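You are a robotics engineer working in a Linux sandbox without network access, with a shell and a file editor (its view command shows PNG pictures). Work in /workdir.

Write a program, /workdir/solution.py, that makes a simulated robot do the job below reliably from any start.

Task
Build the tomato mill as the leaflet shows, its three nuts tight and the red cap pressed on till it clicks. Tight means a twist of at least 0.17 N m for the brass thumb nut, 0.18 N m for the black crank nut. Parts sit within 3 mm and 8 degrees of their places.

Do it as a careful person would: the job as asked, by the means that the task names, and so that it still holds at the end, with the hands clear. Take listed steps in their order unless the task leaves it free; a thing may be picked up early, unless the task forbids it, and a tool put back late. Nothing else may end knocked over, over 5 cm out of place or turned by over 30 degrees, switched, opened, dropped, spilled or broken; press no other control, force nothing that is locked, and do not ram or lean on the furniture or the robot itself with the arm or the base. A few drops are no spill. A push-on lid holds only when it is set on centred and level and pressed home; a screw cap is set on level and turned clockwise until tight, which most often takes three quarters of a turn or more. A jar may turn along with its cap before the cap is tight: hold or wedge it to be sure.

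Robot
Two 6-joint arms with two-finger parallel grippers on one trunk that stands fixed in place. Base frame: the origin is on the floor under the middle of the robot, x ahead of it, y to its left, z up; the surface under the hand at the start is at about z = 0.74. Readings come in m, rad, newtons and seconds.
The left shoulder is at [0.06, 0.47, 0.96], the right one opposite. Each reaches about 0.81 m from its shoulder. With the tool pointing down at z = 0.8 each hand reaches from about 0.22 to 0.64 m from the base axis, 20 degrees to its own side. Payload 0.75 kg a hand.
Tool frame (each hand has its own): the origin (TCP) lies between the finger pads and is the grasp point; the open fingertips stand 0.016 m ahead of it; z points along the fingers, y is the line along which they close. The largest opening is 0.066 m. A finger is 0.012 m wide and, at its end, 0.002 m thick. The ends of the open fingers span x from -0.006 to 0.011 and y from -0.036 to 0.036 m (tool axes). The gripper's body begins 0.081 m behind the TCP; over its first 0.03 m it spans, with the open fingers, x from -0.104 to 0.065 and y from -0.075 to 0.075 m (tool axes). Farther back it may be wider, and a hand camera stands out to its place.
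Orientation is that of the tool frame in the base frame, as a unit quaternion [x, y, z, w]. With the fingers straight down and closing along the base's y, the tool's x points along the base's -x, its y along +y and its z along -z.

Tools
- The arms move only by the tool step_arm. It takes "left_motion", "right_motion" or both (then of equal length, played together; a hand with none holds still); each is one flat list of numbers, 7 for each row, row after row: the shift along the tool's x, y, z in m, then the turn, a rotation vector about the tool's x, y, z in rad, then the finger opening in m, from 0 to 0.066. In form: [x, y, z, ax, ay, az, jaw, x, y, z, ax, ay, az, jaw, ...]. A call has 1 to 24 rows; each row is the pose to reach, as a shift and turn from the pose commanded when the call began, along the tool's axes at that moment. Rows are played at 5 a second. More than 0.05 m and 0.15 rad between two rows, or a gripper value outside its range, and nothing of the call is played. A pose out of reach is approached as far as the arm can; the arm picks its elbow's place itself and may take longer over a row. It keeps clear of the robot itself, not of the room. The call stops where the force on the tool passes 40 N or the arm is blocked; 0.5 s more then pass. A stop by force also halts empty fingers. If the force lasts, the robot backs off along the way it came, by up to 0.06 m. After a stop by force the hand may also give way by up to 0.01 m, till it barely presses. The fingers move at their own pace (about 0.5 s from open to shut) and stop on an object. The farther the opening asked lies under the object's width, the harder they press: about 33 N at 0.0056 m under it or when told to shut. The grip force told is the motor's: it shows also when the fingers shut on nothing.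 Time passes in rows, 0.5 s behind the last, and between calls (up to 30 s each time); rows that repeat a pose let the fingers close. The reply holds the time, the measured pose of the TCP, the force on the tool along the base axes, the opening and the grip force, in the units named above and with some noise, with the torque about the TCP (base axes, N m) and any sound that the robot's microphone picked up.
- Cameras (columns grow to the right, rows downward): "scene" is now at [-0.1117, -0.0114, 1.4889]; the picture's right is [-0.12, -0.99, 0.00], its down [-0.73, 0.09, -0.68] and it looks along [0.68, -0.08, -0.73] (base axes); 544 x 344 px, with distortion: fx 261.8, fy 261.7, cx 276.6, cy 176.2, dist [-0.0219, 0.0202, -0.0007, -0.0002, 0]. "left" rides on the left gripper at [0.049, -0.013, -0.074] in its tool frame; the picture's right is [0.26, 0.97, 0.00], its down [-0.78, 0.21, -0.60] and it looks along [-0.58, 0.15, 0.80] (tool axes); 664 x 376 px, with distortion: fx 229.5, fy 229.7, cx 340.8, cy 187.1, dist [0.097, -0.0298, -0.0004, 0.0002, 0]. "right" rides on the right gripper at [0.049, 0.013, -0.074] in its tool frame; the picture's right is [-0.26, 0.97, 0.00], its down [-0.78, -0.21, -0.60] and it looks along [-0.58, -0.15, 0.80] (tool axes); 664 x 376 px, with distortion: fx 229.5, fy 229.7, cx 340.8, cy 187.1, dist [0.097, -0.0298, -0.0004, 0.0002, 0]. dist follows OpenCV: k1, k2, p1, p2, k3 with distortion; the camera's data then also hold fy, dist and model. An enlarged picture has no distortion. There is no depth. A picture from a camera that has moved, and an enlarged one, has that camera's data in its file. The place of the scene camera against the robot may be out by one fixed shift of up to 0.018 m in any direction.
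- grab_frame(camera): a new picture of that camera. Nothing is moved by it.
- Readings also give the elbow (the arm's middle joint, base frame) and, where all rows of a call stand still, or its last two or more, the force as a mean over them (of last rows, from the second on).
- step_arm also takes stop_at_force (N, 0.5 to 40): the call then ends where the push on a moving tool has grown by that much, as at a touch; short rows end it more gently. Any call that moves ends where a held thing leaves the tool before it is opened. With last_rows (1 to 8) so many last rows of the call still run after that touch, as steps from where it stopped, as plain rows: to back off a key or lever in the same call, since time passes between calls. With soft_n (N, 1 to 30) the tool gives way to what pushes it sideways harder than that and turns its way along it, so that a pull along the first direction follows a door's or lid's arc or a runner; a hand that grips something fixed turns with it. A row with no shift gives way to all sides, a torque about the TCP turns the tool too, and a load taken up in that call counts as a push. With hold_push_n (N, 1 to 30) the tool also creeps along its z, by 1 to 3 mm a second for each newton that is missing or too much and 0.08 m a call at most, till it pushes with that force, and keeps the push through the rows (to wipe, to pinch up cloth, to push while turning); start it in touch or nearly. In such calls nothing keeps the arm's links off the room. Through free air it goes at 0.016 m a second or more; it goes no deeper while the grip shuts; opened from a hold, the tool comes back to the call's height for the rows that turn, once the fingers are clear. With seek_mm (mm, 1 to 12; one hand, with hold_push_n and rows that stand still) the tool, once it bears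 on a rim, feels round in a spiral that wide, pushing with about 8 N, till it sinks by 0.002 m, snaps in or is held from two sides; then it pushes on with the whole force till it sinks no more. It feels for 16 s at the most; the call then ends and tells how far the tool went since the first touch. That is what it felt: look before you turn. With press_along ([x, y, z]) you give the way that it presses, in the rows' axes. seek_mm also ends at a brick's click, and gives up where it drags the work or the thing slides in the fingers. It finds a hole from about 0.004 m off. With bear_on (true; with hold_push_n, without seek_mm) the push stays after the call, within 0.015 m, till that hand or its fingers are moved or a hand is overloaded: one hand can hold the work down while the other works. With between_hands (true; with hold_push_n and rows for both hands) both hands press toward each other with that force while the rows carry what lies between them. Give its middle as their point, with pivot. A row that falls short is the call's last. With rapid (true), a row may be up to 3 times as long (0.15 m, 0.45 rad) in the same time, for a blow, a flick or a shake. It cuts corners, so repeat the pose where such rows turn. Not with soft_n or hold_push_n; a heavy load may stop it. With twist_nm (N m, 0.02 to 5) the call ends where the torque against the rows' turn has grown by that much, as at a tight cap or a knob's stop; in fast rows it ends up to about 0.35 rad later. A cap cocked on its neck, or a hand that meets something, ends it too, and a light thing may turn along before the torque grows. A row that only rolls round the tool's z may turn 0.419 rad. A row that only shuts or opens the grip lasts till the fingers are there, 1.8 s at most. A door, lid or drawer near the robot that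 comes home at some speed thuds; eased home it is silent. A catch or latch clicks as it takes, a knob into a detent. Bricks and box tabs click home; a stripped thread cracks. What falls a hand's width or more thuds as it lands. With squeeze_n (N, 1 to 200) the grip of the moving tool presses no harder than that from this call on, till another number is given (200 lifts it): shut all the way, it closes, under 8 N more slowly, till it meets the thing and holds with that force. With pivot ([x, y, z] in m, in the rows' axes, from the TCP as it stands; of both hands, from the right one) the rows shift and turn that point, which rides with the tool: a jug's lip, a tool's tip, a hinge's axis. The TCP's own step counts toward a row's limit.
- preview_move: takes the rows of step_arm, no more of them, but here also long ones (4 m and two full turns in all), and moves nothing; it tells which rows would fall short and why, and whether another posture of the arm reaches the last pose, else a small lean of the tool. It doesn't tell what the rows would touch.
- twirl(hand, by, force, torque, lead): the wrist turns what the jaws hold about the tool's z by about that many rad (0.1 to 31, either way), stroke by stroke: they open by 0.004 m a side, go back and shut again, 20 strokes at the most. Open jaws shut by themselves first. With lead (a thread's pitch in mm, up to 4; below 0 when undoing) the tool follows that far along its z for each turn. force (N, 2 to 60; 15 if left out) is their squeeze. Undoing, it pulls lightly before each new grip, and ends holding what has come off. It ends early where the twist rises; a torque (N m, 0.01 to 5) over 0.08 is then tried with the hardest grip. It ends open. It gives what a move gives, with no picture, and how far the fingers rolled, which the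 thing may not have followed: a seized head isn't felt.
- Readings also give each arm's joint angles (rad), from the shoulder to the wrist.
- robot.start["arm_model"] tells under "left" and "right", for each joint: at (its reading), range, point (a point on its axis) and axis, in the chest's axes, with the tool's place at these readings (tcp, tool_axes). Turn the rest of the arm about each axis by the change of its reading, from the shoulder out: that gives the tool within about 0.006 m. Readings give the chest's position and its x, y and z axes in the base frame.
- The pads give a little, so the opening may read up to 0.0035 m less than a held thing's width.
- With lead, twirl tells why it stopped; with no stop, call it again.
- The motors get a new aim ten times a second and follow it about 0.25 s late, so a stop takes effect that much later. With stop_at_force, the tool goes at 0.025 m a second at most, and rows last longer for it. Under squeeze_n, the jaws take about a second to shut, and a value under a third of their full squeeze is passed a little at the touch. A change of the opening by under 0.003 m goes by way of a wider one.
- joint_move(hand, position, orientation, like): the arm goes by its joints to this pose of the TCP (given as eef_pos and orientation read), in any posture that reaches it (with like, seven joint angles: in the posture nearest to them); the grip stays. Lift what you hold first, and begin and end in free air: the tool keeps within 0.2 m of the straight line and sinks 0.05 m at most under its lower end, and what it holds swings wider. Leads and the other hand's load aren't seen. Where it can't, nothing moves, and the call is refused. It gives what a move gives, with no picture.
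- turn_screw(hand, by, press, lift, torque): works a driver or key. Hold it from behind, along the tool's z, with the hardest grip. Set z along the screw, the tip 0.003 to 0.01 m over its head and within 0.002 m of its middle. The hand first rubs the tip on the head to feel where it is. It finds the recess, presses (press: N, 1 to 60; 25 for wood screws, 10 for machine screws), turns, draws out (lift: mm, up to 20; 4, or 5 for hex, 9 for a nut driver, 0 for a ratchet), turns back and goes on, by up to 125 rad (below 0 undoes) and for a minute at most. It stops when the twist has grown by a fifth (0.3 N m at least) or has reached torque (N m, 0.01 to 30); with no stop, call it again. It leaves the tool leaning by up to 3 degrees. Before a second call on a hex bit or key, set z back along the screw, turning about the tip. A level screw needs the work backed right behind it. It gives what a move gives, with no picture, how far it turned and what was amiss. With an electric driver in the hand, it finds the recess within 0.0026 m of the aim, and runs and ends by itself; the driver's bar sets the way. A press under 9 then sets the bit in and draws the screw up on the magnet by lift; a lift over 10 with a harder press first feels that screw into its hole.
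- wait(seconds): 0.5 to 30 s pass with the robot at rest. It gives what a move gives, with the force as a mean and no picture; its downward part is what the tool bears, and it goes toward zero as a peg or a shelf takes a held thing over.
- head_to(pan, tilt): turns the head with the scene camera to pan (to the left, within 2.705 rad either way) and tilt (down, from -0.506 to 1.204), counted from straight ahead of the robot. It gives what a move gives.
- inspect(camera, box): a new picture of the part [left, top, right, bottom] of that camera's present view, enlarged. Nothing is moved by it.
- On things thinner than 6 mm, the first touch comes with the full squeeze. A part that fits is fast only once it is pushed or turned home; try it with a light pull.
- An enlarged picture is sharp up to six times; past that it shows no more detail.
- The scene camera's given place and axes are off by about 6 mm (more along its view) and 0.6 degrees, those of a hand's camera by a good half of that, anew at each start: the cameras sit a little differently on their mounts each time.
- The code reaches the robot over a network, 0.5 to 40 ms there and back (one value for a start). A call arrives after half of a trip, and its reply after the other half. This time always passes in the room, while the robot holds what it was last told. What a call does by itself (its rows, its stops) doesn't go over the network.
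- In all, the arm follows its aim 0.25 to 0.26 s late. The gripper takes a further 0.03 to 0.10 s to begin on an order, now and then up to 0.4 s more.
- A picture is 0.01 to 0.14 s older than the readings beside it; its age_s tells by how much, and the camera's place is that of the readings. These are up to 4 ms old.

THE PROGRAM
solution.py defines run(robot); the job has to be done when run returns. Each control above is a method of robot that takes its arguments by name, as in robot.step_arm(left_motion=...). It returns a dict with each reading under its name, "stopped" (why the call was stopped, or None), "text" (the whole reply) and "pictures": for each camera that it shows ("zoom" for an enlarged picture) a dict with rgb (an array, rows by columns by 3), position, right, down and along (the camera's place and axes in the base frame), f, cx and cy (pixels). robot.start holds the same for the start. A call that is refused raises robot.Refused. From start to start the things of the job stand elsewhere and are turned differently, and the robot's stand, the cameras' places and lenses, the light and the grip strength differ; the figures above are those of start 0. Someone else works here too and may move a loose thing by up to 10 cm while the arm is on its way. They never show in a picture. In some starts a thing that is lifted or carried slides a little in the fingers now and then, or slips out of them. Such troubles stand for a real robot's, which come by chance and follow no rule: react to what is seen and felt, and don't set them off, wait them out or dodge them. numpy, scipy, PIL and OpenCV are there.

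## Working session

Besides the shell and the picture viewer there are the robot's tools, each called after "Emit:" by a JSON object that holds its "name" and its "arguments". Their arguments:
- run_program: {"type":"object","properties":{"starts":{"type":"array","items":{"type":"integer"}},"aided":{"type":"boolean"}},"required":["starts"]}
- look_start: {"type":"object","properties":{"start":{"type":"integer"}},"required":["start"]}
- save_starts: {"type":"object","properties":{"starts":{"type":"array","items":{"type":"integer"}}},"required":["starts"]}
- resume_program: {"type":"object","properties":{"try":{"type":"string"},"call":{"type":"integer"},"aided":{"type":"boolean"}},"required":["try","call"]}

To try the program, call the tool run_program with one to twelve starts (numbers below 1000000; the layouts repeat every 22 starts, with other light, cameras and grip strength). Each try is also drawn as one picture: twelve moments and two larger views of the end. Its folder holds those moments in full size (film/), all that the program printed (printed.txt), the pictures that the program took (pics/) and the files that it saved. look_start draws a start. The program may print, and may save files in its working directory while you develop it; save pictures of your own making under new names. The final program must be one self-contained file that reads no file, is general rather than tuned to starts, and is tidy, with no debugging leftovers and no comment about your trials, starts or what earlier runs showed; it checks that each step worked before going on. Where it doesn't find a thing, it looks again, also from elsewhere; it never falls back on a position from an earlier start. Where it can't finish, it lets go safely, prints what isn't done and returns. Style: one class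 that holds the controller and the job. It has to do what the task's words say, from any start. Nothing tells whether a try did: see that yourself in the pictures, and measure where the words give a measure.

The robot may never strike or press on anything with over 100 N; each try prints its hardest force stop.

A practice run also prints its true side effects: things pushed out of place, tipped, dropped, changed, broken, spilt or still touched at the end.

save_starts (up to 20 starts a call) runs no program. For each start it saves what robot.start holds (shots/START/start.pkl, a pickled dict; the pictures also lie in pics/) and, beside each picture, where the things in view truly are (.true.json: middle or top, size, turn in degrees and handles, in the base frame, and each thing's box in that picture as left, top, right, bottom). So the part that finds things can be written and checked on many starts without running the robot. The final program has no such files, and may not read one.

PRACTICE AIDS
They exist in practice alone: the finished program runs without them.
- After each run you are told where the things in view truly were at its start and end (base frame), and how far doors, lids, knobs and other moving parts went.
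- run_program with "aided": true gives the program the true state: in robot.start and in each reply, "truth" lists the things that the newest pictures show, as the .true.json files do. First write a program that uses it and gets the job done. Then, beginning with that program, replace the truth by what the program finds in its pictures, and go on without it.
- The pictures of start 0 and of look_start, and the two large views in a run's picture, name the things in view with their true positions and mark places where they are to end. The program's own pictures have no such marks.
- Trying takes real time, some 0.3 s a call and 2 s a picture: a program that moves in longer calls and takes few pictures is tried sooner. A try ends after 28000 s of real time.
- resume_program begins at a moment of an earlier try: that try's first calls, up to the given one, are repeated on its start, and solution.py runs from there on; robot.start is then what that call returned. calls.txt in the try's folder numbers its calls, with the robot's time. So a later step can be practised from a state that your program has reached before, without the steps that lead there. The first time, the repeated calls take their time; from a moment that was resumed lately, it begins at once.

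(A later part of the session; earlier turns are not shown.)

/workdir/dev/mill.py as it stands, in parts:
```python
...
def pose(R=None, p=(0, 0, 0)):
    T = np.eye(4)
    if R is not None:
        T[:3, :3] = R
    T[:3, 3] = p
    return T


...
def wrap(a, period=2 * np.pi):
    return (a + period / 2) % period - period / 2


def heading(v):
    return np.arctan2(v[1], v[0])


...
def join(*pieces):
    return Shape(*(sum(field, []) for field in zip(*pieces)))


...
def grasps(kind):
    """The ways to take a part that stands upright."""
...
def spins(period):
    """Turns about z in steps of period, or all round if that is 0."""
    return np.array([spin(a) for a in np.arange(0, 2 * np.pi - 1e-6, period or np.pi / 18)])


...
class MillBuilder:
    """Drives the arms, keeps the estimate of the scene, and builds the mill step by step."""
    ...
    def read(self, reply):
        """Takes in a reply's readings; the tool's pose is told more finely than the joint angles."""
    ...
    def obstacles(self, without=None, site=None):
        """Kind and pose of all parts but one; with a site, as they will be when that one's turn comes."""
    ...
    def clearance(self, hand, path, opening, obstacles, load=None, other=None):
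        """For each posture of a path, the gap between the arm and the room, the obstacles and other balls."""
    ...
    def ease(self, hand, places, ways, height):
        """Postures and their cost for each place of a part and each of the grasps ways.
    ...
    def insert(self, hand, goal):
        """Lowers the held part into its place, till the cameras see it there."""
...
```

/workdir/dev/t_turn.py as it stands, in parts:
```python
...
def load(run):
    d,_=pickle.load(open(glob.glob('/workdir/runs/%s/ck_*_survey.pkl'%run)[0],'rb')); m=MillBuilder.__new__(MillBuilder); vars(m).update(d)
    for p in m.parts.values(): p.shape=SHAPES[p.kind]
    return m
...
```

```bash
cd /workdir; ls runs | tail -13; for s in 17 19 24 25 26 29 30 31 32 33 35 36; do echo "== $s"; grep -E "TROUBLE|thud|crack|borne|NOT SITS|END" runs/031_start$s/log.txt | cut -c1-150 | sed 's/  */ /g' | tr '\n' ';' | cut -c1-900; echo; done; cat runs/031_start19/printed.txt | tail -5
```

```text
030_start34
031_start17
031_start19
031_start24
031_start25
031_start26
031_start29
031_start30
031_start31
031_start32
031_start33
031_start35
031_start36
== 17
 203 305.5 TROUBLE Astray the bowl is not where it was; 629 878.2 borne 0.28; 719 1043.9 borne 0.29; 848 1229.7 TROUBLE Astray the black nut does not show on its thread; 921 1354.9 borne 0.26;1085 1568.0 END cpu 245;

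== 19
 647 956.8 borne 0.29; 740 1127.8 borne 0.29; 930 1426.9 borne 0.30;1095 1645.8 END cpu 315;

== 24
 605 859.9 borne 0.26; 697 1022.4 borne 0.34; 878 1316.2 borne 0.26;1046 1530.8 END cpu 233;

== 25
 75 120.5 TROUBLE Astray the bridge is not where it was; 665 910.6 borne 0.27; 759 1076.9 borne 0.26; 966 1406.3 borne 0.29;1131 1623.0 END cpu 256;

== 26
 660 900.2 borne 0.28; 753 1065.6 borne 0.29; 934 1358.5 borne 0.29;1098 1566.7 END cpu 245;

== 29
 714 954.6 borne 0.23; 725 965.7 borne 0.21; 825 1133.2 borne 0.26; 837 1145.2 borne 0.20; 845 1153.3 borne 0.19; 852 1159.8 borne 0.25;1042 1469.6 borne 0.32;1207 1692.4 END cpu 265;

== 30
 644 901.3 borne 0.30; 744 1064.5 borne 0.22; 750 1070.7 borne 0.30; 912 1322.2 borne 0.27;1078 1530.5 END cpu 228;

== 31
 606 843.4 borne 0.27; 704 1010.6 borne 0.31; 896 1316.2 borne 0.26; 906 1325.7 borne 0.28;1073 1538.6 END cpu 247;

== 32
 75 125.2 TROUBLE Astray the bridge is not where it was; 398 607.8 TROUBLE Trouble there is no way to bring the bridge to the mill; 405 642.5 TROUBLE Trouble there is no way to bring the bridge to the mill; 412 676.9 TROUBLE Trouble there is no way to bring the bridge to the mill; 419 711.5 TROUBLE Trouble there is no way to bring the bridge to the mill; 426 745.6 TROUBLE Trouble there is no way to bring the bridge to the mill; 436 789.6 END cpu 414;

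== 33
 617 804.1 TROUBLE Trouble the left arm was stopped: stopped in row 10 (left hand): the held thing left the tool; the commanded pose is now the; 717 964.5 borne 0.28; 812 1131.1 borne 0.29; 986 1404.5 borne 0.46;1158 1634.6 END cpu 252;

== 35
 650 870.1 TROUBLE Trouble the bridge does not go into its place; 891 1222.6 borne 0.32; 989 1395.2 borne 0.30;1168 1681.6 borne 0.20;1182 1695.4 borne 0.36;1343 1900.6 END cpu 285;

== 36
 278 415.5 TROUBLE Astray the bowl is not where it was; 707 991.8 borne 0.19; 717 1002.2 borne 0.23; 727 1012.5 borne 0.25; 820 1176.1 borne 0.30; 999 1459.8 borne 0.29;1165 1672.7 END cpu 267;

undone []
```

View /workdir/runs/031_start19/film.png

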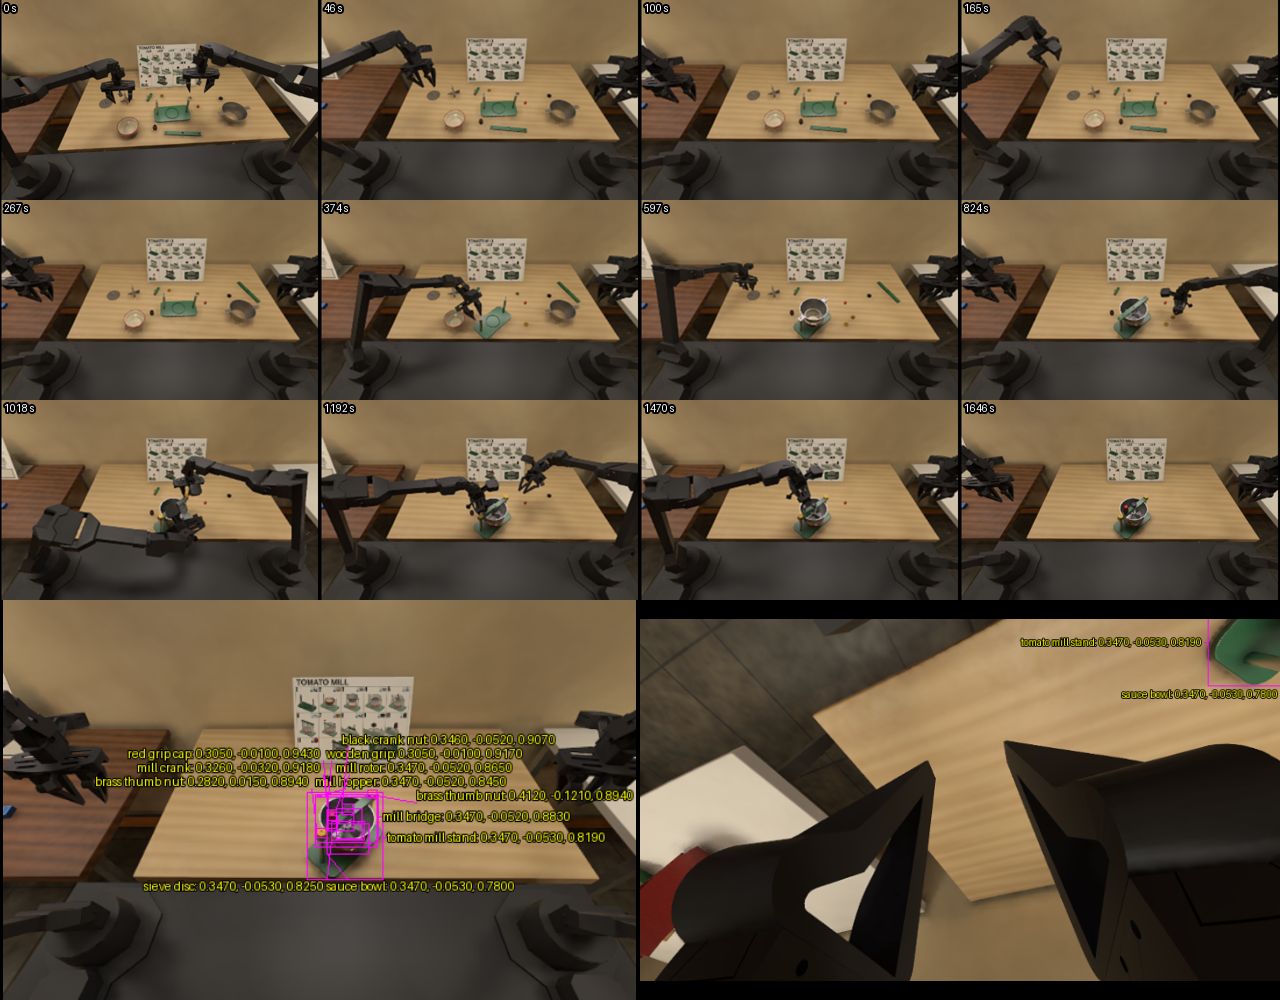

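```bash
cd /workdir; ls v | head -50; ls runs/031_start19 | head -40; ls runs/031_start19/film; cat runs/031_start19/printed.txt | head -30
```

```text
a.jpg
a.png
a2.png
b.png
d_rotor.png
d_stand.png
o.png
o1.txt
o2.txt
calls.txt
ck_0068_survey.pkl
ck_0251_lay_out.pkl
ck_0266_fetch_bowl.pkl
ck_0311_mount_bowl.pkl
ck_0326_fetch_hopper.pkl
ck_0379_mount_hopper.pkl
ck_0394_fetch_sieve.pkl
ck_0441_mount_sieve.pkl
ck_0457_fetch_rotor.pkl
ck_0502_mount_rotor.pkl
ck_0516_fetch_bridge.pkl
ck_0561_mount_bridge.pkl
ck_0575_fetch_first_brass_nut.pkl
ck_0652_mount_first_brass_nut.pkl
ck_0667_fetch_second_brass_nut.pkl
ck_0745_mount_second_brass_nut.pkl
ck_0759_fetch_crank.pkl
ck_0800_mount_crank.pkl
ck_0814_fetch_black_nut.pkl
ck_0944_mount_black_nut.pkl
ck_0958_fetch_grip.pkl
ck_1012_mount_grip.pkl
ck_1028_fetch_cap.pkl
ck_1068_mount_cap.pkl
ex_0075.pkl
ex_0082.pkl
ex_0096.pkl
film
film.png
log.txt
ov
pics
printed.txt
solution.py
trace.pkl
00_0s.png
01_46s.png
02_100s.png
03_165s.png
04_267s.png
05_374s.png
06_597s.png
07_824s.png
08_1018s.png
09_1192s.png
10_1470s.png
11_1646s.png
undone []
```

```bash
cd /workdir; cat > dev/t_yaw.py <<'E'
import sys; sys.path.insert(0,'/workdir/dev')
from wrap import *
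for run in sorted(glob.glob('/workdir/runs/%s*'%sys.argv[1])):
    out=[]
    for n in ('rotor','crank','black_nut','grip','cap'):
        f=glob.glob(run+'/ck_*_mount_%s.pkl'%n)
        if not f: continue
        d,_=pickle.load(open(f[-1],'rb')); P=d['parts']; y=lambda k:heading(P[k].pose[:3,0]); r=np.degrees(wrap(y('rotor')-y('stand'),np.pi/2)); c=np.degrees(wrap(y('crank')-y('stand'),np.pi/2))
        out.append('%s r%.0f'%(n,r)+(' c%.0f d%.1f'%(c,wrap(c-r,90)) if n!='rotor' else ''))
    print(run[-7:],' | '.join(out))
E
python dev/t_yaw.py 031; W=250 ./lg 031_start19 840 946
```

```text
start17 rotor r-2 | crank r-2 c-1 d0.7 | black_nut r-18 c-10 d8.2 | grip r-19 c-10 d9.1 | cap r-17 c-9 d7.9
start19 rotor r-1 | crank r-2 c-1 d1.0 | black_nut r-18 c-8 d10.1 | grip r-17 c-9 d7.8 | cap r-17 c-11 d6.7
start24 rotor r1 | crank r2 c1 d-1.0 | black_nut r-10 c-1 d8.6 | grip r-11 c-2 d9.6 | cap r-11 c-1 d9.4
start25 rotor r-1 | crank r-1 c-1 d0.2 | black_nut r-16 c-9 d7.9 | grip r-16 c-8 d7.5 | cap r-15 c-8 d6.7
start26 rotor r0 | crank r1 c1 d-0.5 | black_nut r-12 c-4 d8.4 | grip r-16 c-4 d12.2 | cap r-13 c-5 d8.6
start29 rotor r-2 | crank r-1 c-1 d0.2 | black_nut r-12 c-3 d9.2 | grip r-12 c-2 d9.7 | cap r-12 c-2 d9.2
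start30 rotor r-1 | crank r0 c0 d-0.1 | black_nut r-10 c1 d10.6 | grip r-11 c-1 d10.5 | cap r-12 c-1 d11.4
start31 rotor r-0 | crank r1 c-0 d-1.8 | black_nut r-15 c-7 d7.6 | grip r-15 c-7 d7.7 | cap r-15 c-8 d7.3
start32 rotor r-1
start33 rotor r-1 | crank r-1 c-0 d0.6 | black_nut r-10 c-1 d9.1 | grip r-12 c-3 d9.0 | cap r-13 c-4 d8.8
start35 rotor r-1 | crank r-2 c-2 d-0.2 | black_nut r-14 c-5 d8.7 | grip r-12 c-5 d7.6 | cap r-12 c-5 d7.7
start36 rotor r-0 | crank r-0 c-0 d0.2 | black_nut r-11 c-2 d8.9 | grip r-10 c-1 d8.4 | cap r-10 c-2 d8.2
846  sink off [ 0.5 -0.3 18.6] tilt 0.2 yaw -16.2 F [-2.3 -2.5 0.5] w 26.9 :: v0.7,-0.2,18.0|1 v-0.3,-0.7,15.3|1 v0.3,1.2,12.9|1 -0.1,1.0,12.8|0 -1.0,-0.5,12.3|-0 0.8,0.2,12.1|1 0.2,-0.3,12.1|0 v-0.5,-1.3,12.3|-0 -0.5,-0.3,12.0|-0 v0.2,-0.7,10.3|0 v0
847  see r black*0 0.75/199 -0.3 0.7 -1.9 -0.1 0.1 -0; hopper 0.91/126 ; sieve 0.77/44 0.1 -0.8 2 -0.1 0 0; rotor 0.75/48 -0.4 -0.8 0.3 -0.1 0.1 -0.2; bridge 0.98/66 0.3 0.1 0.8 -0.1 0.1 -0.1; crank 0.77/90
848  see l hopper 0.85/212 0.2 1.1 0.7 -0 -0 -0; rotor 0.80/103 0.1 -2.9 -0.6 -0.2 0 -0.4; bridge 0.87/526 -1.2 4.8 1.8 0.2 -0.2 -0.1; brass 0.89/93 3.9 -7.9 -1.6 -0 0 0.2; crank 0.93/343 0.1 0.8 0.5 -0.2 -0.5 0.5; black*0 0.93/162 1.4 -4.8 -0.3 0.4 
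848  seen off [ 0.7 -0.5 6. ] tilt 1.3 yaw -15.4 F [-0.6 -0.6 5.4] w 26.9
853  see l crank 0.86/233 -2.2 -0 0.7 -0.1 0.2 0.1
855  see l hopper 0.75/81 ; bridge 0.78/213 ; crank 0.81/126 -1.5 0.5 0.3 0 -0 0.1; brass 0.61/62 2.9 -0.6 -0.7 -0 0.1 0.1; brass 0.62/34 1.6 -0.8 0 -0 -0 0
857  see l crank 0.85/284 -1 0.4 0.2 -0 0.1 0.2
857  settle 1 [-0.1 1.1 -0.6 0.1 0.1 0.1]
858  settle 0 [ 0. -0.4 -0.1 0.1 -0. 0.2]
859  start_nut right [-1.2 2.4]
860  roll 3.52 {'twist_nm': 0.15} twist 0.07 off [1.5 0. 5.5] tilt 1.8 yaw -37.4 F [ 0. -1.7 3.6] w 26.9 []
861  GROUP rotor [ 0. 0. 0. 0. 0. -7.1]
861  see r black*0 0.85/199 -0.3 -1 -2 0.9 0.2 -0.1; hopper 0.99/155 ; sieve 1.00/17 0.4 0.6 1.6 0 -0 -0; rotor 0.91/90 ; bridge 0.57/65 0.1 -0.3 -1.2 0 0 0; crank 0.98/146 0.9 1.1 1.4 0.2 -0.1 1
862  see l bridge 0.97/507 ; brass 1.00/54 1.3 0.3 -0.2 -0.1 0.6 -0.1; brass 0.78/99 3.9 -2.9 -0.2 0 0.1 -0.1; crank 0.93/502 -1.2 0.2 0.3 -0.3 0.3 0.3; black*1 0.91/102 0.5 -0.9 -0.1 -1.5 -1.8 0.1
862  seen off [ 1.4 -0.4 5.7] tilt 2.2 yaw -30.5 F [ 0. -1.7 3.6] w 26.9
865  screw black nut right [-1.2 2.4]
868  see r black*0 0.83/243 1.1 0.4 -0 -1.2 0.5 -0.1
868  settle 1 [ 0. 0.6 1. 0.1 0.1 -0.1]
869  roll 3.58 {'twist_nm': 0.08} twist 0.08 F [ 1.2 1.6 -0.2] w 26.5 ['off [0.3 0.1 5.7] tilt 1.0 yaw -30.6']
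872  see r black*0 0.77/244 -0.5 -0.4 -0.4 0.8 -0.4 -0.1
872  settle 1 [ 0. -0.5 -0.3 0.1 0.2 -0.1]
873  roll 3.57 {'twist_nm': 0.08} twist 0.09 F [3. 2.4 1.2] w 26.1 ['off [0.2 0. 4.9] tilt 0.4 yaw -30.6']
876  see r black*0 0.80/244
876  settle 1 [-0.2 0.4 0.2 0.5 0.4 0. ]
877  roll 3.57 {'twist_nm': 0.08} twist 0.11 F [ 1.5 -0.9 0.6] w 26.5 ['off [ 0.3 -0.1 4.1] tilt 0.2 yaw -30.6']
879  settle 0 [0.3 0.2 0.4 0.8 0.6 0. ]
880  see r black*0 0.81/244
880  roll 3.57 {'twist_nm': 0.08} twist 0.08 F [ 1.5 1.3 -0.3] w 26.9 ['off [ 0.4 -0. 3.5] tilt 0.2 yaw -30.6']
882  settle 0 [ 0.7 -0.5 1.1 0.6 0.4 -0. ]
883  see r black*0 0.82/246
883  roll 3.57 {'twist_nm': 0.08} twist 0.05 F [ 3.3 1.5 -0.3] w 26.5 ['off [ 0.5 -0.1 2.9] tilt 0.3 yaw -30.6']
886  see r black*0 0.82/245
887  settle 2 [-0.2 0.7 0.1 0.3 0. 0.1]
888  roll 3.57 {'twist_nm': 0.08} twist 0.06 F [-1.7 -1.6 0.2] w 26.1 ['off [ 0.6 -0.1 2.3] tilt 0.4 yaw -30.6']
891  see r black*0 0.75/244
891  settle 1 [-0.1 0.5 0.8 0.4 0.3 0.1]
892  roll 3.58 {'twist_nm': 0.08} twist 0.10 F [1.6 2.1 0.2] w 26.5 ['off [ 0.6 -0.2 1.7] tilt 0.3 yaw -30.6']
895  see r black*0 0.84/243
897  settle 3 [ 0.5 0.6 -0.6 0.3 0.2 0. ]
898  roll 3.57 {'twist_nm': 0.08} twist 0.13 F [-1. -1.6 0.1] w 26.9 ['off [ 0.6 -0.1 1.2] tilt 0.4 yaw -30.6']
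901  see r black*0 0.81/243
901  settle 1 [ 0. -0.3 -0.1 0.2 0.4 0.1]
902  roll 3.57 {'twist_nm': 0.08} twist 0.11 F [2.2 2.3 2.1] w 26.5 ['off [ 0.8 -0. 0.7] tilt 0.8 yaw -30.6']
905  see r black*0 0.77/243
909  settle 5 [ 0.5 -0.1 0.7 -0. -0.1 -0.1]
910  ! stopped in row 18 (right hand): the torque grew by the amount asked; the commanded pose is now the measured one []
910  roll 3.14 {'twist_nm': 0.08} twist -0.18 F [-1.6 -2. -0.6] w 26.1 ['off [ 0.6 -0.1 -0. ] tilt 0.7 yaw -30.6']
915  see r black*0 0.83/242
915  settle 1 [-0.4 0.5 0.6 0.1 0.1 0.1]
930  TIGHTEN 0.07|38.2|0.6 0.14|26.1|0.2 0.22|26.1|0.6 0.22|26.1|0.4 0.22|26.1|0.3 0.20|26.1|0.4 0.25|26.1|0.6 0.23|26.1|0.6 0.22|26.1|0.8 0.22|26.1|0.9 0.26|26.1|1.0 0.27|26.1|1.2 0.30|26.1|1.4 0.30|26.1|1.4 0.37|26.1|1.5
930  borne 0.30
938  settle 7 [ 6.5 3.6 1.3 0.6 -0.5 1.3]
944  GROUP rotor [ 0. 0. 0. 0. 0. -4.6]
944  see r hopper 0.87/121 -0 0.3 0.8 -0.2 -0 0; sieve 0.95/38 -1 -0.8 3.7 -0.2 0.1 0; rotor 0.73/99 -1.1 -0.5 2.7 -0.2 -0.4 -2.1; bridge 0.96/237 0.3 0.4 1 -0.4 0.5 -0.1; crank 0.98/202 ; black 0.79/170
944  SITS black nut off [ 0.2 -0.3 -0.2] tilt 0.6 yaw -23.7
944  mount grip
944  fetch grip
944  pick grip left G(tilt 0.30)
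```

```bash
cd /workdir; for s in 17 19 24 25 26 29 30 31 33 35 36; do echo -n "$s: "; sed -n '/mount black nut/,/mount grip/p' runs/031_start$s/log.txt | grep -E "GROUP|start_nut|borne|settle [4-9]" | sed 's/  */ /g; s/\[ 0. 0. 0. 0. 0. //' | cut -d' ' -f2,4- | tr '\n' ';' | cut -c1-420; echo; done; python - <<'E'
import json,glob
f=glob.glob('/workdir/shots/*/pics/*.true.json')[0]; print(open(f).read()[:900])
E
```

```text
17: 834 start_nut right [-2.7 2.7];863 GROUP crank -4.5];921 borne 0.26;929 settle 7 [ 2. -0.9 0.9 0.2 -0.2 -0.2];935 GROUP rotor -7.9];

19: 859 start_nut right [-1.2 2.4];861 GROUP rotor -7.1];909 settle 5 [ 0.5 -0.1 0.7 -0. -0.1 -0.1];930 borne 0.30;938 settle 7 [ 6.5 3.6 1.3 0.6 -0.5 1.3];944 GROUP rotor -4.6];

24: 826 start_nut right [-2.7 2.7];878 borne 0.26;886 settle 7 [ 0. -1.4 1.9 -0.3 -0.4 -0.3];

25: 852 settle 5 [-0.2 -0.7 0.1 0.3 -0.1 0.2];905 start_nut right [-0.9 2.7];907 GROUP rotor -9.6];966 borne 0.29;974 settle 7 [ 4.6 3.3 -0.2 0.4 -0. 1.2];

26: 877 start_nut right [-2.7 2.7];934 borne 0.29;939 settle 4 [ 1.1 0.3 0.6 -0.2 -0.3 -0.5];945 GROUP rotor -13.1];

29: 953 GROUP rotor [0. 0. 0. 0. 0. 3.];986 start_nut right [-2.7 2.7];1469.6 0.32;1477.8 rotor -12.3];

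30: 864 start_nut left [-2.7 2.7];866 GROUP rotor -12.7];912 borne 0.27;

31: 823 start_nut right [-0.9 2.7];825 GROUP rotor -13.9];896 borne 0.26;906 borne 0.28;914 settle 7 [4.9 2.8 1.2 0.3 0. 1. ];

33: 928 start_nut right [-2.7 2.7];986 borne 0.46;

35: 1571.5 right [-2.7 2.7];1670.1 7 [-0.4 -0.7 0.2 -0. 0. -0.1];1681.6 0.20;1695.4 0.36;1701.7 7 [-0.1 -1.3 1.6 -0.2 -0.2 -0.4];1708.1 rotor -6.7];

36: 945 start_nut right [-2.7 2.7];999 borne 0.29;1465.9 7 [-1.5 -2.3 1. -0.2 -0.4 -0.6];

{"time_s": 0.0, "things": [{"name": "tomato mill stand", "centre": [0.446, -0.003, 0.819], "size": [0.23, 0.12, 0.158], "yaw": -95.0, "tilt": 0, "foot_top_z": [0.74, 0.898], "box": [214, 151, 282, 198]}, {"name": "sauce bowl", "centre": [0.334, 0.289, 0.766], "size": [0.122, 0.119, 0.053], "yaw": -167.0, "tilt": 0, "foot_top_z": [0.74, 0.793], "box": [134, 197, 176, 234]}, {"name": "mill hopper", "centre": [0.354, -0.349, 0.773], "size": [0.212, 0.148, 0.066], "yaw": -99.0, "tilt": 0, "foot_top_z": [0.74, 0.806], "box": [323, 165, 389, 207]}, {"name": "sieve disc", "centre": [0.594, 0.339, 0.75], "size": [0.094, 0.094, 0.02], "yaw": -62.0, "tilt": 0, "foot_top_z": [0.74, 0.76], "box": [143, 157, 167, 173]}, {"name": "mill rotor", "centre": [0.592, 0.202, 0.786], "size": [0.086, 0.086, 0.092], "yaw": -168.0, "tilt": 0, "foot_top_z": [0.74, 0.832], "box": [181, 142, 203, 169]}, {"name": "m
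```

```bash
cd /workdir; W=260 ./lg 031_start19 1066 1100; tail -3 runs/031_start19/calls.txt | cut -c1-200
```

```text
1068  see r hopper 1.00/139 0.3 -0.3 -0.9 -0.1 0 -0; rotor 0.56/25 -0 0.2 1.1 0 -0.1 -0.1; brass 0.85/68 -0.8 -0.9 2 0.1 -0 0.1; crank 0.95/157 -0.1 -0.1 1.1 -0.2 0.2 0.4; black 0.98/58 2.1 0.2 -3.9 -0 0.1 0; grip 0.92/108 -0.3 -0.5 1.8 -0.2 0.3 -0; cap 0.86/1
1068  SITS cap off [-0.1 0.5 -0.4] tilt 1.9 yaw 30.2
1068  align_crank
1073  see s stand 0.82/207 ; bowl 0.99/91 1.2 -0.1 -2.3 -0 -0.1 -0; hopper 0.97/265 1.5 -0.2 -2.2 -0.1 -0 -0; NO sieve 0.45/49 -5.9 0.4 8.7 -0 0 0; rotor 0.82/100 -3.3 -0.1 4.6 -0.2 0 0; bridge 0.95/175 ; brass 0.87/52 2.3 0.1 -3.4 0 -0 0; brass 0.87/47 6.5 -1
1073  turn_crank [0.16 0.03]
1077  see l grip 0.85/94 0 0.4 1 -0.1 0.3 -0
1079  see l stand 0.95/44 ; hopper 0.84/161 ; bridge 0.89/82 -1 0.9 1.5 0 0 -0.1; bowl 0.74/19 ; sieve 1.00/20 -1.2 1.4 3.4 -0 -0 0; rotor 1.00/17 ; crank 0.67/42 ; black 0.75/48 0.5 -0.5 -1.1 -0 -0 0; brass 0.57/51 -1.1 1.3 5.7 0 -0 0.1; brass 0.68/34 2 -2.4 
1081  see l grip 0.90/131 0 -0.3 -0.8 0.1 0.3 0
1082  settle 2 [-0.4 0.3 -0.7 0.1 -0.1 -0.1]
1084  settle 1 [ 0.4 0.2 0.8 0.2 -0.1 0.1]
1086  settle 0 [ 0.4 1.1 0.1 0.3 0. -0.5]
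1087  settle 0 [-0.5 0.3 0.6 -0. -0.2 -0.3]
1090  GROUP crank [ 0. 0. 0. 0. 0. 12.6]
1092  see l stand 0.95/42 ; bowl 0.83/18 ; hopper 0.85/166 0.5 -0.7 -0.9 -0 0 -0; sieve 0.92/26 -1.1 1.3 3.4 -0 -0.1 -0; NO rotor 0.29/34 ; bridge 0.89/72 ; brass 0.67/49 -1.2 1.1 6.1 0 -0 0; brass 0.76/34 2.2 -2.2 -2 0 0 0; crank 0.52/25 ; black 0.77/47 0.6 -
1095  GROUP rotor [ 0. 0. 0. 0. 0. 11.]
1095  see s stand 0.83/207 ; bowl 0.99/91 1.1 -0.1 -2.3 0 -0.1 -0; hopper 0.96/266 1.4 -0.3 -2.1 -0.1 -0 -0; NO sieve 0.49/55 -5.9 0.4 8.7 -0 0 0; rotor 0.78/83 -2.2 -0.2 2.6 -0.1 -0 1.3; bridge 0.95/171 -0.5 0.1 0.8 0 0 -0; brass 0.88/52 3 0.1 -4.4 0 -0 -0; b
1095  back_off left
1095  back_off right
1095  END cpu 315
1093 1645.1 s step_arm
1094 1645.8 s joint_move
1095 1645.8 s inspect
```

```bash
cd /workdir; W=170 ./lg 031_start32 68 215 | grep -v -E " see | settle" | head -40; ls runs/031_start32/ck*; cat > dev/t_b.py <<'E'
import sys; sys.path.insert(0,'/workdir/dev')
from wrap import *
def load(f):
    d,_=pickle.load(open(glob.glob('/workdir/runs/'+f+'*')[-1],'rb')); m=MillBuilder.__new__(MillBuilder); vars(m).update(d)
    for p in m.parts.values(): p.shape=SHAPES[p.kind]
    return m
if __name__=='__main__':
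  m=load('031_start32/ck_*lay_out'); b=m.parts['bridge']; print(b.pose)
  for hand in SIDE:
    for g in grasps('bridge'):
        if g.tilt not in (0,0.15,0.3): continue
        for T in b.pose@spins(np.pi):
            paths,c=m.ease(hand,T,[g],LIFT)
            if np.isfinite(c[0]): print(hand,(g.pose[:3,3]*1000).round(),g.tilt,'%.2f'%g.pose[1,2],'%.1f'%c[0],(1000*m.clearance(hand,paths[0],g.opening,[])).round(1),(1000*m.clearance(hand,paths[0],g.opening,m.obstacles(b))).round(1))
E
python dev/t_b.py
```

```text
68  lay_out
68  move_aside bridge [355.7 -48.9 739.8]
68  pick bridge left G(tilt 0.30)
75  TROUBLE Astray the bridge is not where it was
75  back_off left
79  back_off right
79  regain bridge
87  examine bridge
91  EXAMINED bridge ['0.93/317 a0.75'] [ 0. -0. 1.]
91  -> True
91  lay_out
91  move_aside bridge [375.7 -39. 739.8]
91  -> False
91  move_aside first brass nut [375.7 -39. 739.8]
91  pick first brass nut left G(tilt 0.60)
105  put_down left [503. 125. 740.] 0.0429
113  -> True
113  move_aside bridge [375.7 -39. 739.8]
113  -> False
113  move_aside bridge [375.7 -39. 739.8]
113  -> False
113  drag_stand [375.7 -39. 739.8]
144  HAUL right [-30. 95. -0.] 0,3,0|37|13,-0 0,8,0|44|13,-0 0,13,0|52|13,0 -0,19,0|58|13,-3 -0,26,1|64|13,-2 -1,32,0|69|12,-2 -2,38,1|76|12,-4 -5,47,1|76|15,0 -8,55,1|76
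147  drag_stand [375.7 -39. 739.8]
165  HAUL right [-34. -23. -0.] -3,-4,0|6|16,-9 -6,-9,0|17|15,-11 -11,-14,0|23|14,-10 -17,-20,1|30|14,-10 -23,-25,1|41|14,-12 -27,-28,1|60|17,-11 -27,-27,1|0|7,-5
168  move_aside bridge [377.2 -49.5 740. ]
168  -> False
168  move_aside bridge [377.2 -49.5 740. ]
168  -> False
168  move_aside bridge [377.2 -49.5 740. ]
168  -> False
168  mount bowl
168  fetch bowl
168  pick bowl left G(tilt 0.00)
183  -> T(0.0 left G(tilt 0.00))
183  approach left [-0. 0. 0.]
195  seen off [ 1.4 2.4 49.4] tilt 1.1 yaw -19.5 F [-3.9 5.3 -1.5] w 3.3
195  -> .
195  insert left .
199  seen off [-1. 1.3 8.3] tilt 0.4 yaw -21.2 F [ 0.4 0.2 -0.4] w 3.3
runs/031_start32/ck_0068_survey.pkl
runs/031_start32/ck_0168_lay_out.pkl
runs/031_start32/ck_0183_fetch_bowl.pkl
runs/031_start32/ck_0226_mount_bowl.pkl
runs/031_start32/ck_0241_fetch_hopper.pkl
runs/031_start32/ck_0289_mount_hopper.pkl
runs/031_start32/ck_0303_fetch_sieve.pkl
runs/031_start32/ck_0339_mount_sieve.pkl
runs/031_start32/ck_0356_fetch_rotor.pkl
runs/031_start32/ck_0398_mount_rotor.pkl
[[-0.04 -1.   -0.    0.22]
 [ 1.   -0.04 -0.    0.03]
 [ 0.   -0.    1.    0.74]
 [ 0.    0.    0.    1.  ]]
left [-40.   0.  18.] 0.0 0.00 6.3 [-13.6   3.2   2.3] [-13.6   3.2   2.3]
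left [-40.   0.  18.] 0.0 0.00 0.0 [-16.7   3.   -1. ] [-16.7   3.   -1. ]
left [-41.   0.  19.] 0.15 0.00 0.1 [-17.1   1.7  -1.2] [-17.1   1.7  -1.2]
left [-41.   0.  19.] 0.3 0.00 0.7 [-17.5  -1.9  -1.4] [-17.5  -1.9  -1.4]
left [-0.  0. 18.] 0.0 0.00 4.4 [-15.3   3.1   0.6] [-15.3   3.1   0.6]
left [-0.  0. 18.] 0.0 0.00 0.0 [-15.    3.1   0.6] [-15.    3.1   0.6]
left [-1.  0. 19.] 0.15 0.00 0.0 [-15.5   1.8   0.4] [-15.5   1.8   0.4]
left [-1.  0. 19.] 0.3 0.00 0.4 [-15.9  -0.5  -0.3] [-15.9  -0.5  -0.3]
left [25.  0. 18.] 0.0 0.00 3.0 [-16.3   3.1  -0.4] [-16.3   3.1  -0.4]
left [25.  0. 18.] 0.0 0.00 0.0 [-14.    3.2   1.6] [-14.    3.2   1.6]
left [24.  0. 19.] 0.15 0.00 7.1 [-15.9   1.8  -0.2] [-15.9   1.8  -0.2]
left [24.  0. 19.] 0.15 0.00 0.0 [-14.4   1.9   1.4] [-14.4   1.9   1.4]
left [24.  0. 19.] 0.3 0.00 0.2 [-14.9   0.6  -0.3] [-14.9   0.6  -0.3]
left [60.  0. 18.] 0.0 0.00 1.3 [-17.7   3.   -1.9] [-17.7   3.   -1.9]
left [60.  0. 18.] 0.0 0.00 0.0 [-12.6   3.3   3.1] [-12.6   3.3   3.1]
left [59.  0. 19.] 0.15 0.00 5.9 [-17.3   1.8  -1.6] [-17.3   1.8  -1.6]
left [59.  0. 19.] 0.15 0.00 0.0 [-13.    2.5   2.3] [-13.    2.5   2.3]
left [59.  0. 19.] 0.3 0.00 0.1 [-13.4   2.   -0.2] [-13.4   2.   -0.2]
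left [-0.  1. 19.] 0.0 -0.12 0.0 [-5.2 12.7  6.1] [-7.8 -7.3 -3.4]
left [-1.  1. 19.] 0.15 -0.12 0.0 [-5.9 11.9  5.7] [-5.9  5.3  1. ]
left [-1.  1. 19.] 0.3 -0.11 0.2 [-6.7 10.8  3.9] [-6.7 10.8  3.9]
left [-0. -1. 19.] 0.0 0.12 0.9 [-5.4 12.7  6.1] [-5.4 -2.1  1. ]
left [-0. -1. 19.] 0.0 0.12 0.0 [-24.3  -3.   -4.4] [-24.3  -3.   -4.4]
left [-1. -1. 19.] 0.15 0.12 1.2 [-4.7 13.3  6.5] [-7.6 -4.4 -3.2]
left [-1. -1. 19.] 0.15 0.12 0.0 [-24.4  -3.2  -4.4] [-24.4  -3.2  -4.4]
left [-1. -1. 19.] 0.3 0.11 1.8 [-4.3 13.7  4.1] [-5.9 -5.5 -1.4]
left [-1. -1. 19.] 0.3 0.11 0.6 [-24.4  -6.7  -5.5] [-24.4  -6.7  -5.5]
right [-40.   0.  18.] 0.0 0.00 0.0 [-13.6   2.3   1.6] [-13.6   2.3   1.6]
right [-40.   0.  18.] 0.0 0.00 1.9 [-16.6   1.2  -0.9] [-16.6   1.2  -0.9]
right [-41.   0.  19.] 0.15 0.00 0.0 [-13.1   3.2   0.7] [-13.1   3.2   0.7]
right [-41.   0.  19.] 0.3 0.00 0.1 [-12.7   3.4  -1.7] [-12.7   3.4  -1.7]
right [-0.  0. 18.] 0.0 0.00 0.0 [-15.2   1.4   0.7] [-15.2   1.4   0.7]
right [-0.  0. 18.] 0.0 0.00 1.2 [-15.    1.4   0.7] [-15.    1.4   0.7]
right [-1.  0. 19.] 0.15 0.00 0.0 [-14.7   1.7   0.5] [-14.7   1.7   0.5]
right [-1.  0. 19.] 0.15 0.00 2.8 [-15.4   0.2   0.3] [-15.4   0.2   0.3]
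right [-1.  0. 19.] 0.3 0.00 0.0 [-14.3   2.2  -1.8] [-14.3   2.2  -1.8]
right [25.  0. 18.] 0.0 0.00 0.0 [-16.2   1.3  -0.3] [-16.2   1.3  -0.3]
right [25.  0. 18.] 0.0 0.00 1.1 [-14.    1.7   1.5] [-14.    1.7   1.5]
right [24.  0. 19.] 0.15 0.00 0.0 [-15.7   1.1  -0.1] [-15.7   1.1  -0.1]
right [24.  0. 19.] 0.15 0.00 2.1 [-14.4   1.2   0.4] [-14.4   1.2   0.4]
right [24.  0. 19.] 0.3 0.00 0.0 [-15.3   1.2  -1.9] [-15.3   1.2  -1.9]
right [24.  0. 19.] 0.3 0.00 3.8 [-14.8   0.6  -2.1] [-14.8   0.6  -2.1]
right [60.  0. 18.] 0.0 0.00 0.6 [-17.6   1.1  -1.7] [-17.6   1.1  -1.7]
right [60.  0. 18.] 0.0 0.00 1.0 [-12.6   3.1   1.6] [-12.6   3.1   1.6]
right [59.  0. 19.] 0.15 0.00 0.0 [-17.1   0.   -1.5] [-17.1   0.   -1.5]
right [59.  0. 19.] 0.15 0.00 1.3 [-13.    2.6   0.6] [-13.    2.6   0.6]
right [59.  0. 19.] 0.3 0.00 0.0 [-16.7  -0.2  -2.1] [-16.7  -0.2  -2.1]
right [59.  0. 19.] 0.3 0.00 3.3 [-13.4   2.   -1.9] [-13.4   2.   -1.9]
right [-0.  1. 19.] 0.0 -0.12 0.0 [-24.4  -2.8  -4.3] [-24.4  -2.8  -4.3]
right [-0.  1. 19.] 0.0 -0.12 0.8 [-5.1 12.8  6.2] [-7.9 -8.7 -3.6]
right [-1.  1. 19.] 0.15 -0.12 0.0 [-24.2  -4.1  -4.2] [-24.2  -4.1  -4.2]
right [-1.  1. 19.] 0.15 -0.12 1.1 [-8.  11.9  5. ] [-8.   4.5  0.7]
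right [-1.  1. 19.] 0.3 -0.11 0.1 [-23.7  -8.   -7. ] [-23.7  -8.   -7. ]
right [-0. -1. 19.] 0.0 0.12 0.0 [-5.3 12.8  6.2] [-5.3 -3.   0.7]
right [-1. -1. 19.] 0.15 0.12 0.0 [-7.3 13.4  5.2] [-7.7 -5.  -3.4]
right [-1. -1. 19.] 0.3 0.11 0.0 [-9.3 13.8  2.4] [-9.3 -6.6 -1.7]
```

View /workdir/runs/031_start32/film.png

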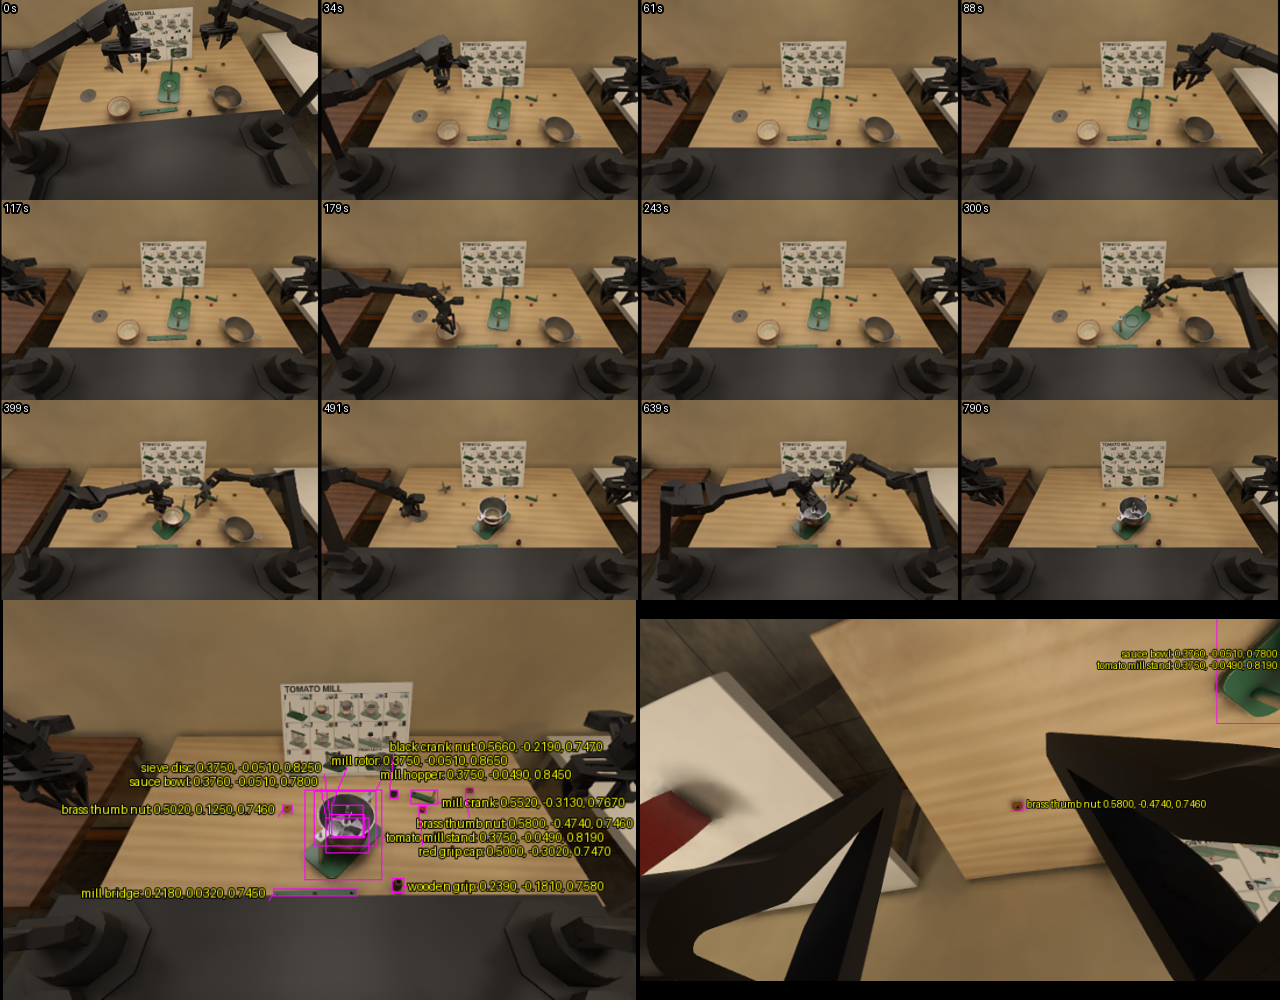

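```bash
cd /workdir; W=330 ./lg 031_start35 520 652 | grep -E "sink|seen|TROUBLE|insert|fetch|pick" | sed 's/  */ /g' | cut -c1-330 | head -40
```

```text
520 sink off [-0.3 -0.6 23.6] tilt 0.4 yaw 0.2 F [-1.9 -2.4 -1. ] w 23.3 :: v-1.0,-0.7,22.0|-1 0.3,-0.2,22.0|-2 v-0.3,-0.4,20.7|-1 v0.6,0.2,20.6|-2 0.0,0.7,20.3|-2 -0.6,0.7,20.1|-2 0.5,0.1,19.7|-1 0.1,-0.2,19.7|-1 v0.3,-0.1,19.6|-2 v0.6,0.5,19.4|0 v0.5,0.4,17.9|-0 v0.2,0.1,14.6|-0 v0.7,0.8,13.0|2 v0.7,0.8,12.9|8 W0.6,0.2,12.9|4
523 seen off [ 0.5 0.6 12.9] tilt 1.2 yaw 0.4 F [ 0.1 -0.2 4.9] w 23.3
533 sink off [ 0.4 0.6 13.8] tilt 1.2 yaw 0.7 F [2.4 2. 0.4] w 23.3 :: v0.5,0.5,12.7|2 v0.4,0.6,12.8|3 v0.5,0.7,12.4|6 W-0.0,0.7,12.5|1 v0.1,1.0,12.4|5 W0.1,-0.5,12.2|4 v0.0,-0.2,12.2|4 W0.5,-0.4,11.6|6 :: off [ 0.5 -0.4 11.6] tilt 1.5 yaw 0.2 F [-0.7 -0.3 5.9] w 23.3
536 seen off [ 1.1 -0.7 13. ] tilt 3.0 yaw 0.1 F [-0.7 -0.3 5.9] w 23.3
543 seen off [ 0.2 0.3 26. ] tilt 0.3 yaw -0.1 F [ 4.1 7.7 -0.9] w 23.3
563 sink off [ 0.1 0.1 23.2] tilt 0.2 yaw -0.3 F [-0.3 -0.3 0.4] w 23.3 :: v-0.2,-1.1,22.9|-1 -0.5,-1.1,20.5|-2 -0.3,-1.3,20.7|-2 0.4,0.4,20.9|-0 v-0.2,-1.1,20.4|-0 0.3,1.4,20.4|0 0.4,0.9,20.0|-0 v-0.2,-0.4,19.2|-2 v-0.1,-0.1,19.2|-0 v0.3,0.5,19.2|0 v0.8,1.1,18.0|0 v0.6,0.6,16.3|0 v0.5,0.6,13.0|0 v0.8,1.2,13.0|9 W1.6,0.2,12.9|4
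566 seen off [ 0.5 0.5 13.1] tilt 2.3 yaw 0.6 F [1.1 0.9 8.8] w 23.3
573 seen off [ 0.4 0.2 26.5] tilt 0.3 yaw -0.3 F [ 1.8 2.7 -2.8] w 23.3
590 sink off [-1. -1. 23.8] tilt 1.0 yaw -0.1 F [-1.1 -1.7 -0.3] w 23.3 :: v-0.0,0.3,21.7|0 v-0.2,-0.1,20.8|0 v0.2,0.9,20.6|0 0.3,0.1,19.8|-2 v0.5,0.3,19.7|1 0.3,0.3,19.5|0 v0.2,0.5,17.8|0 v0.1,0.5,17.4|0 v0.4,0.7,16.7|0 v0.2,0.6,14.2|0 v0.1,1.0,13.3|3 v0.2,1.0,13.3|6 W0.6,0.7,13.2|8 W0.4,0.7,13.0|6 W0.4,0.4,12.9|5 :: off [ 0.4
593 seen off [ 0.4 0.5 13.2] tilt 1.9 yaw 0.8 F [1.6 1. 4.6] w 23.3
602 sink off [ 0.7 0.8 13.3] tilt 1.7 yaw 0.9 F [ 0.9 1.1 -1.4] w 23.3 :: v0.7,0.8,13.3|-1 v0.8,0.9,13.2|3 W0.7,0.8,13.1|3 W0.6,0.8,13.2|1 v0.6,0.8,13.2|1 v0.8,1.1,13.1|6 W0.3,0.4,12.8|5 :: off [ 0.3 0.4 12.8] tilt 1.8 yaw 0.4 F [0.4 2.1 4.9] w 23.3
605 seen off [ 0.3 0.4 13. ] tilt 2.0 yaw 0.3 F [0.4 2.1 4.9] w 23.3
612 seen off [-0. 0.9 27.5] tilt 0.5 yaw 0.4 F [ 3.9 7.9 -1.6] w 23.3
633 sink off [-1.1 -0.1 26.5] tilt 0.4 yaw 0.3 F [-2.1 -3.8 -1.6] w 23.3 :: v0.4,0.3,24.4|-1 v-0.7,0.0,23.8|-2 v-1.0,-0.1,22.2|-1 -0.3,0.2,22.5|-0 v0.1,-0.2,20.1|0 v0.7,0.3,20.0|0 0.7,0.3,19.9|-0 0.6,0.3,19.8|-1 0.4,0.2,19.7|-0 v-0.5,-0.6,17.8|-2 v-0.2,-0.1,17.7|0 v0.5,0.9,17.7|0 v0.4,1.2,16.0|0 v0.2,1.0,14.2|0 v0.5,1.0,12.8|9 
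636 seen off [ 0.3 0.3 13.2] tilt 1.8 yaw 0.4 F [-0.7 -3.1 4.1] w 23.3
644 sink off [ 0.2 0.1 13.4] tilt 1.8 yaw 0.6 F [-0.8 -1.8 -2.3] w 23.3 :: v0.6,0.8,13.5|-1 v0.7,0.8,13.2|2 v0.7,0.8,13.1|4 W0.3,-0.3,13.2|5 W0.5,1.0,13.2|4 W0.2,0.7,13.2|4 :: off [ 0.2 0.7 13.2] tilt 1.6 yaw 0.5 F [1.6 1.3 4.1] w 23.3
647 seen off [ 0.2 0.7 13.2] tilt 1.7 yaw 0.4 F [1.6 1.3 4.1] w 23.3
650 TROUBLE Trouble the bridge does not go into its place
```

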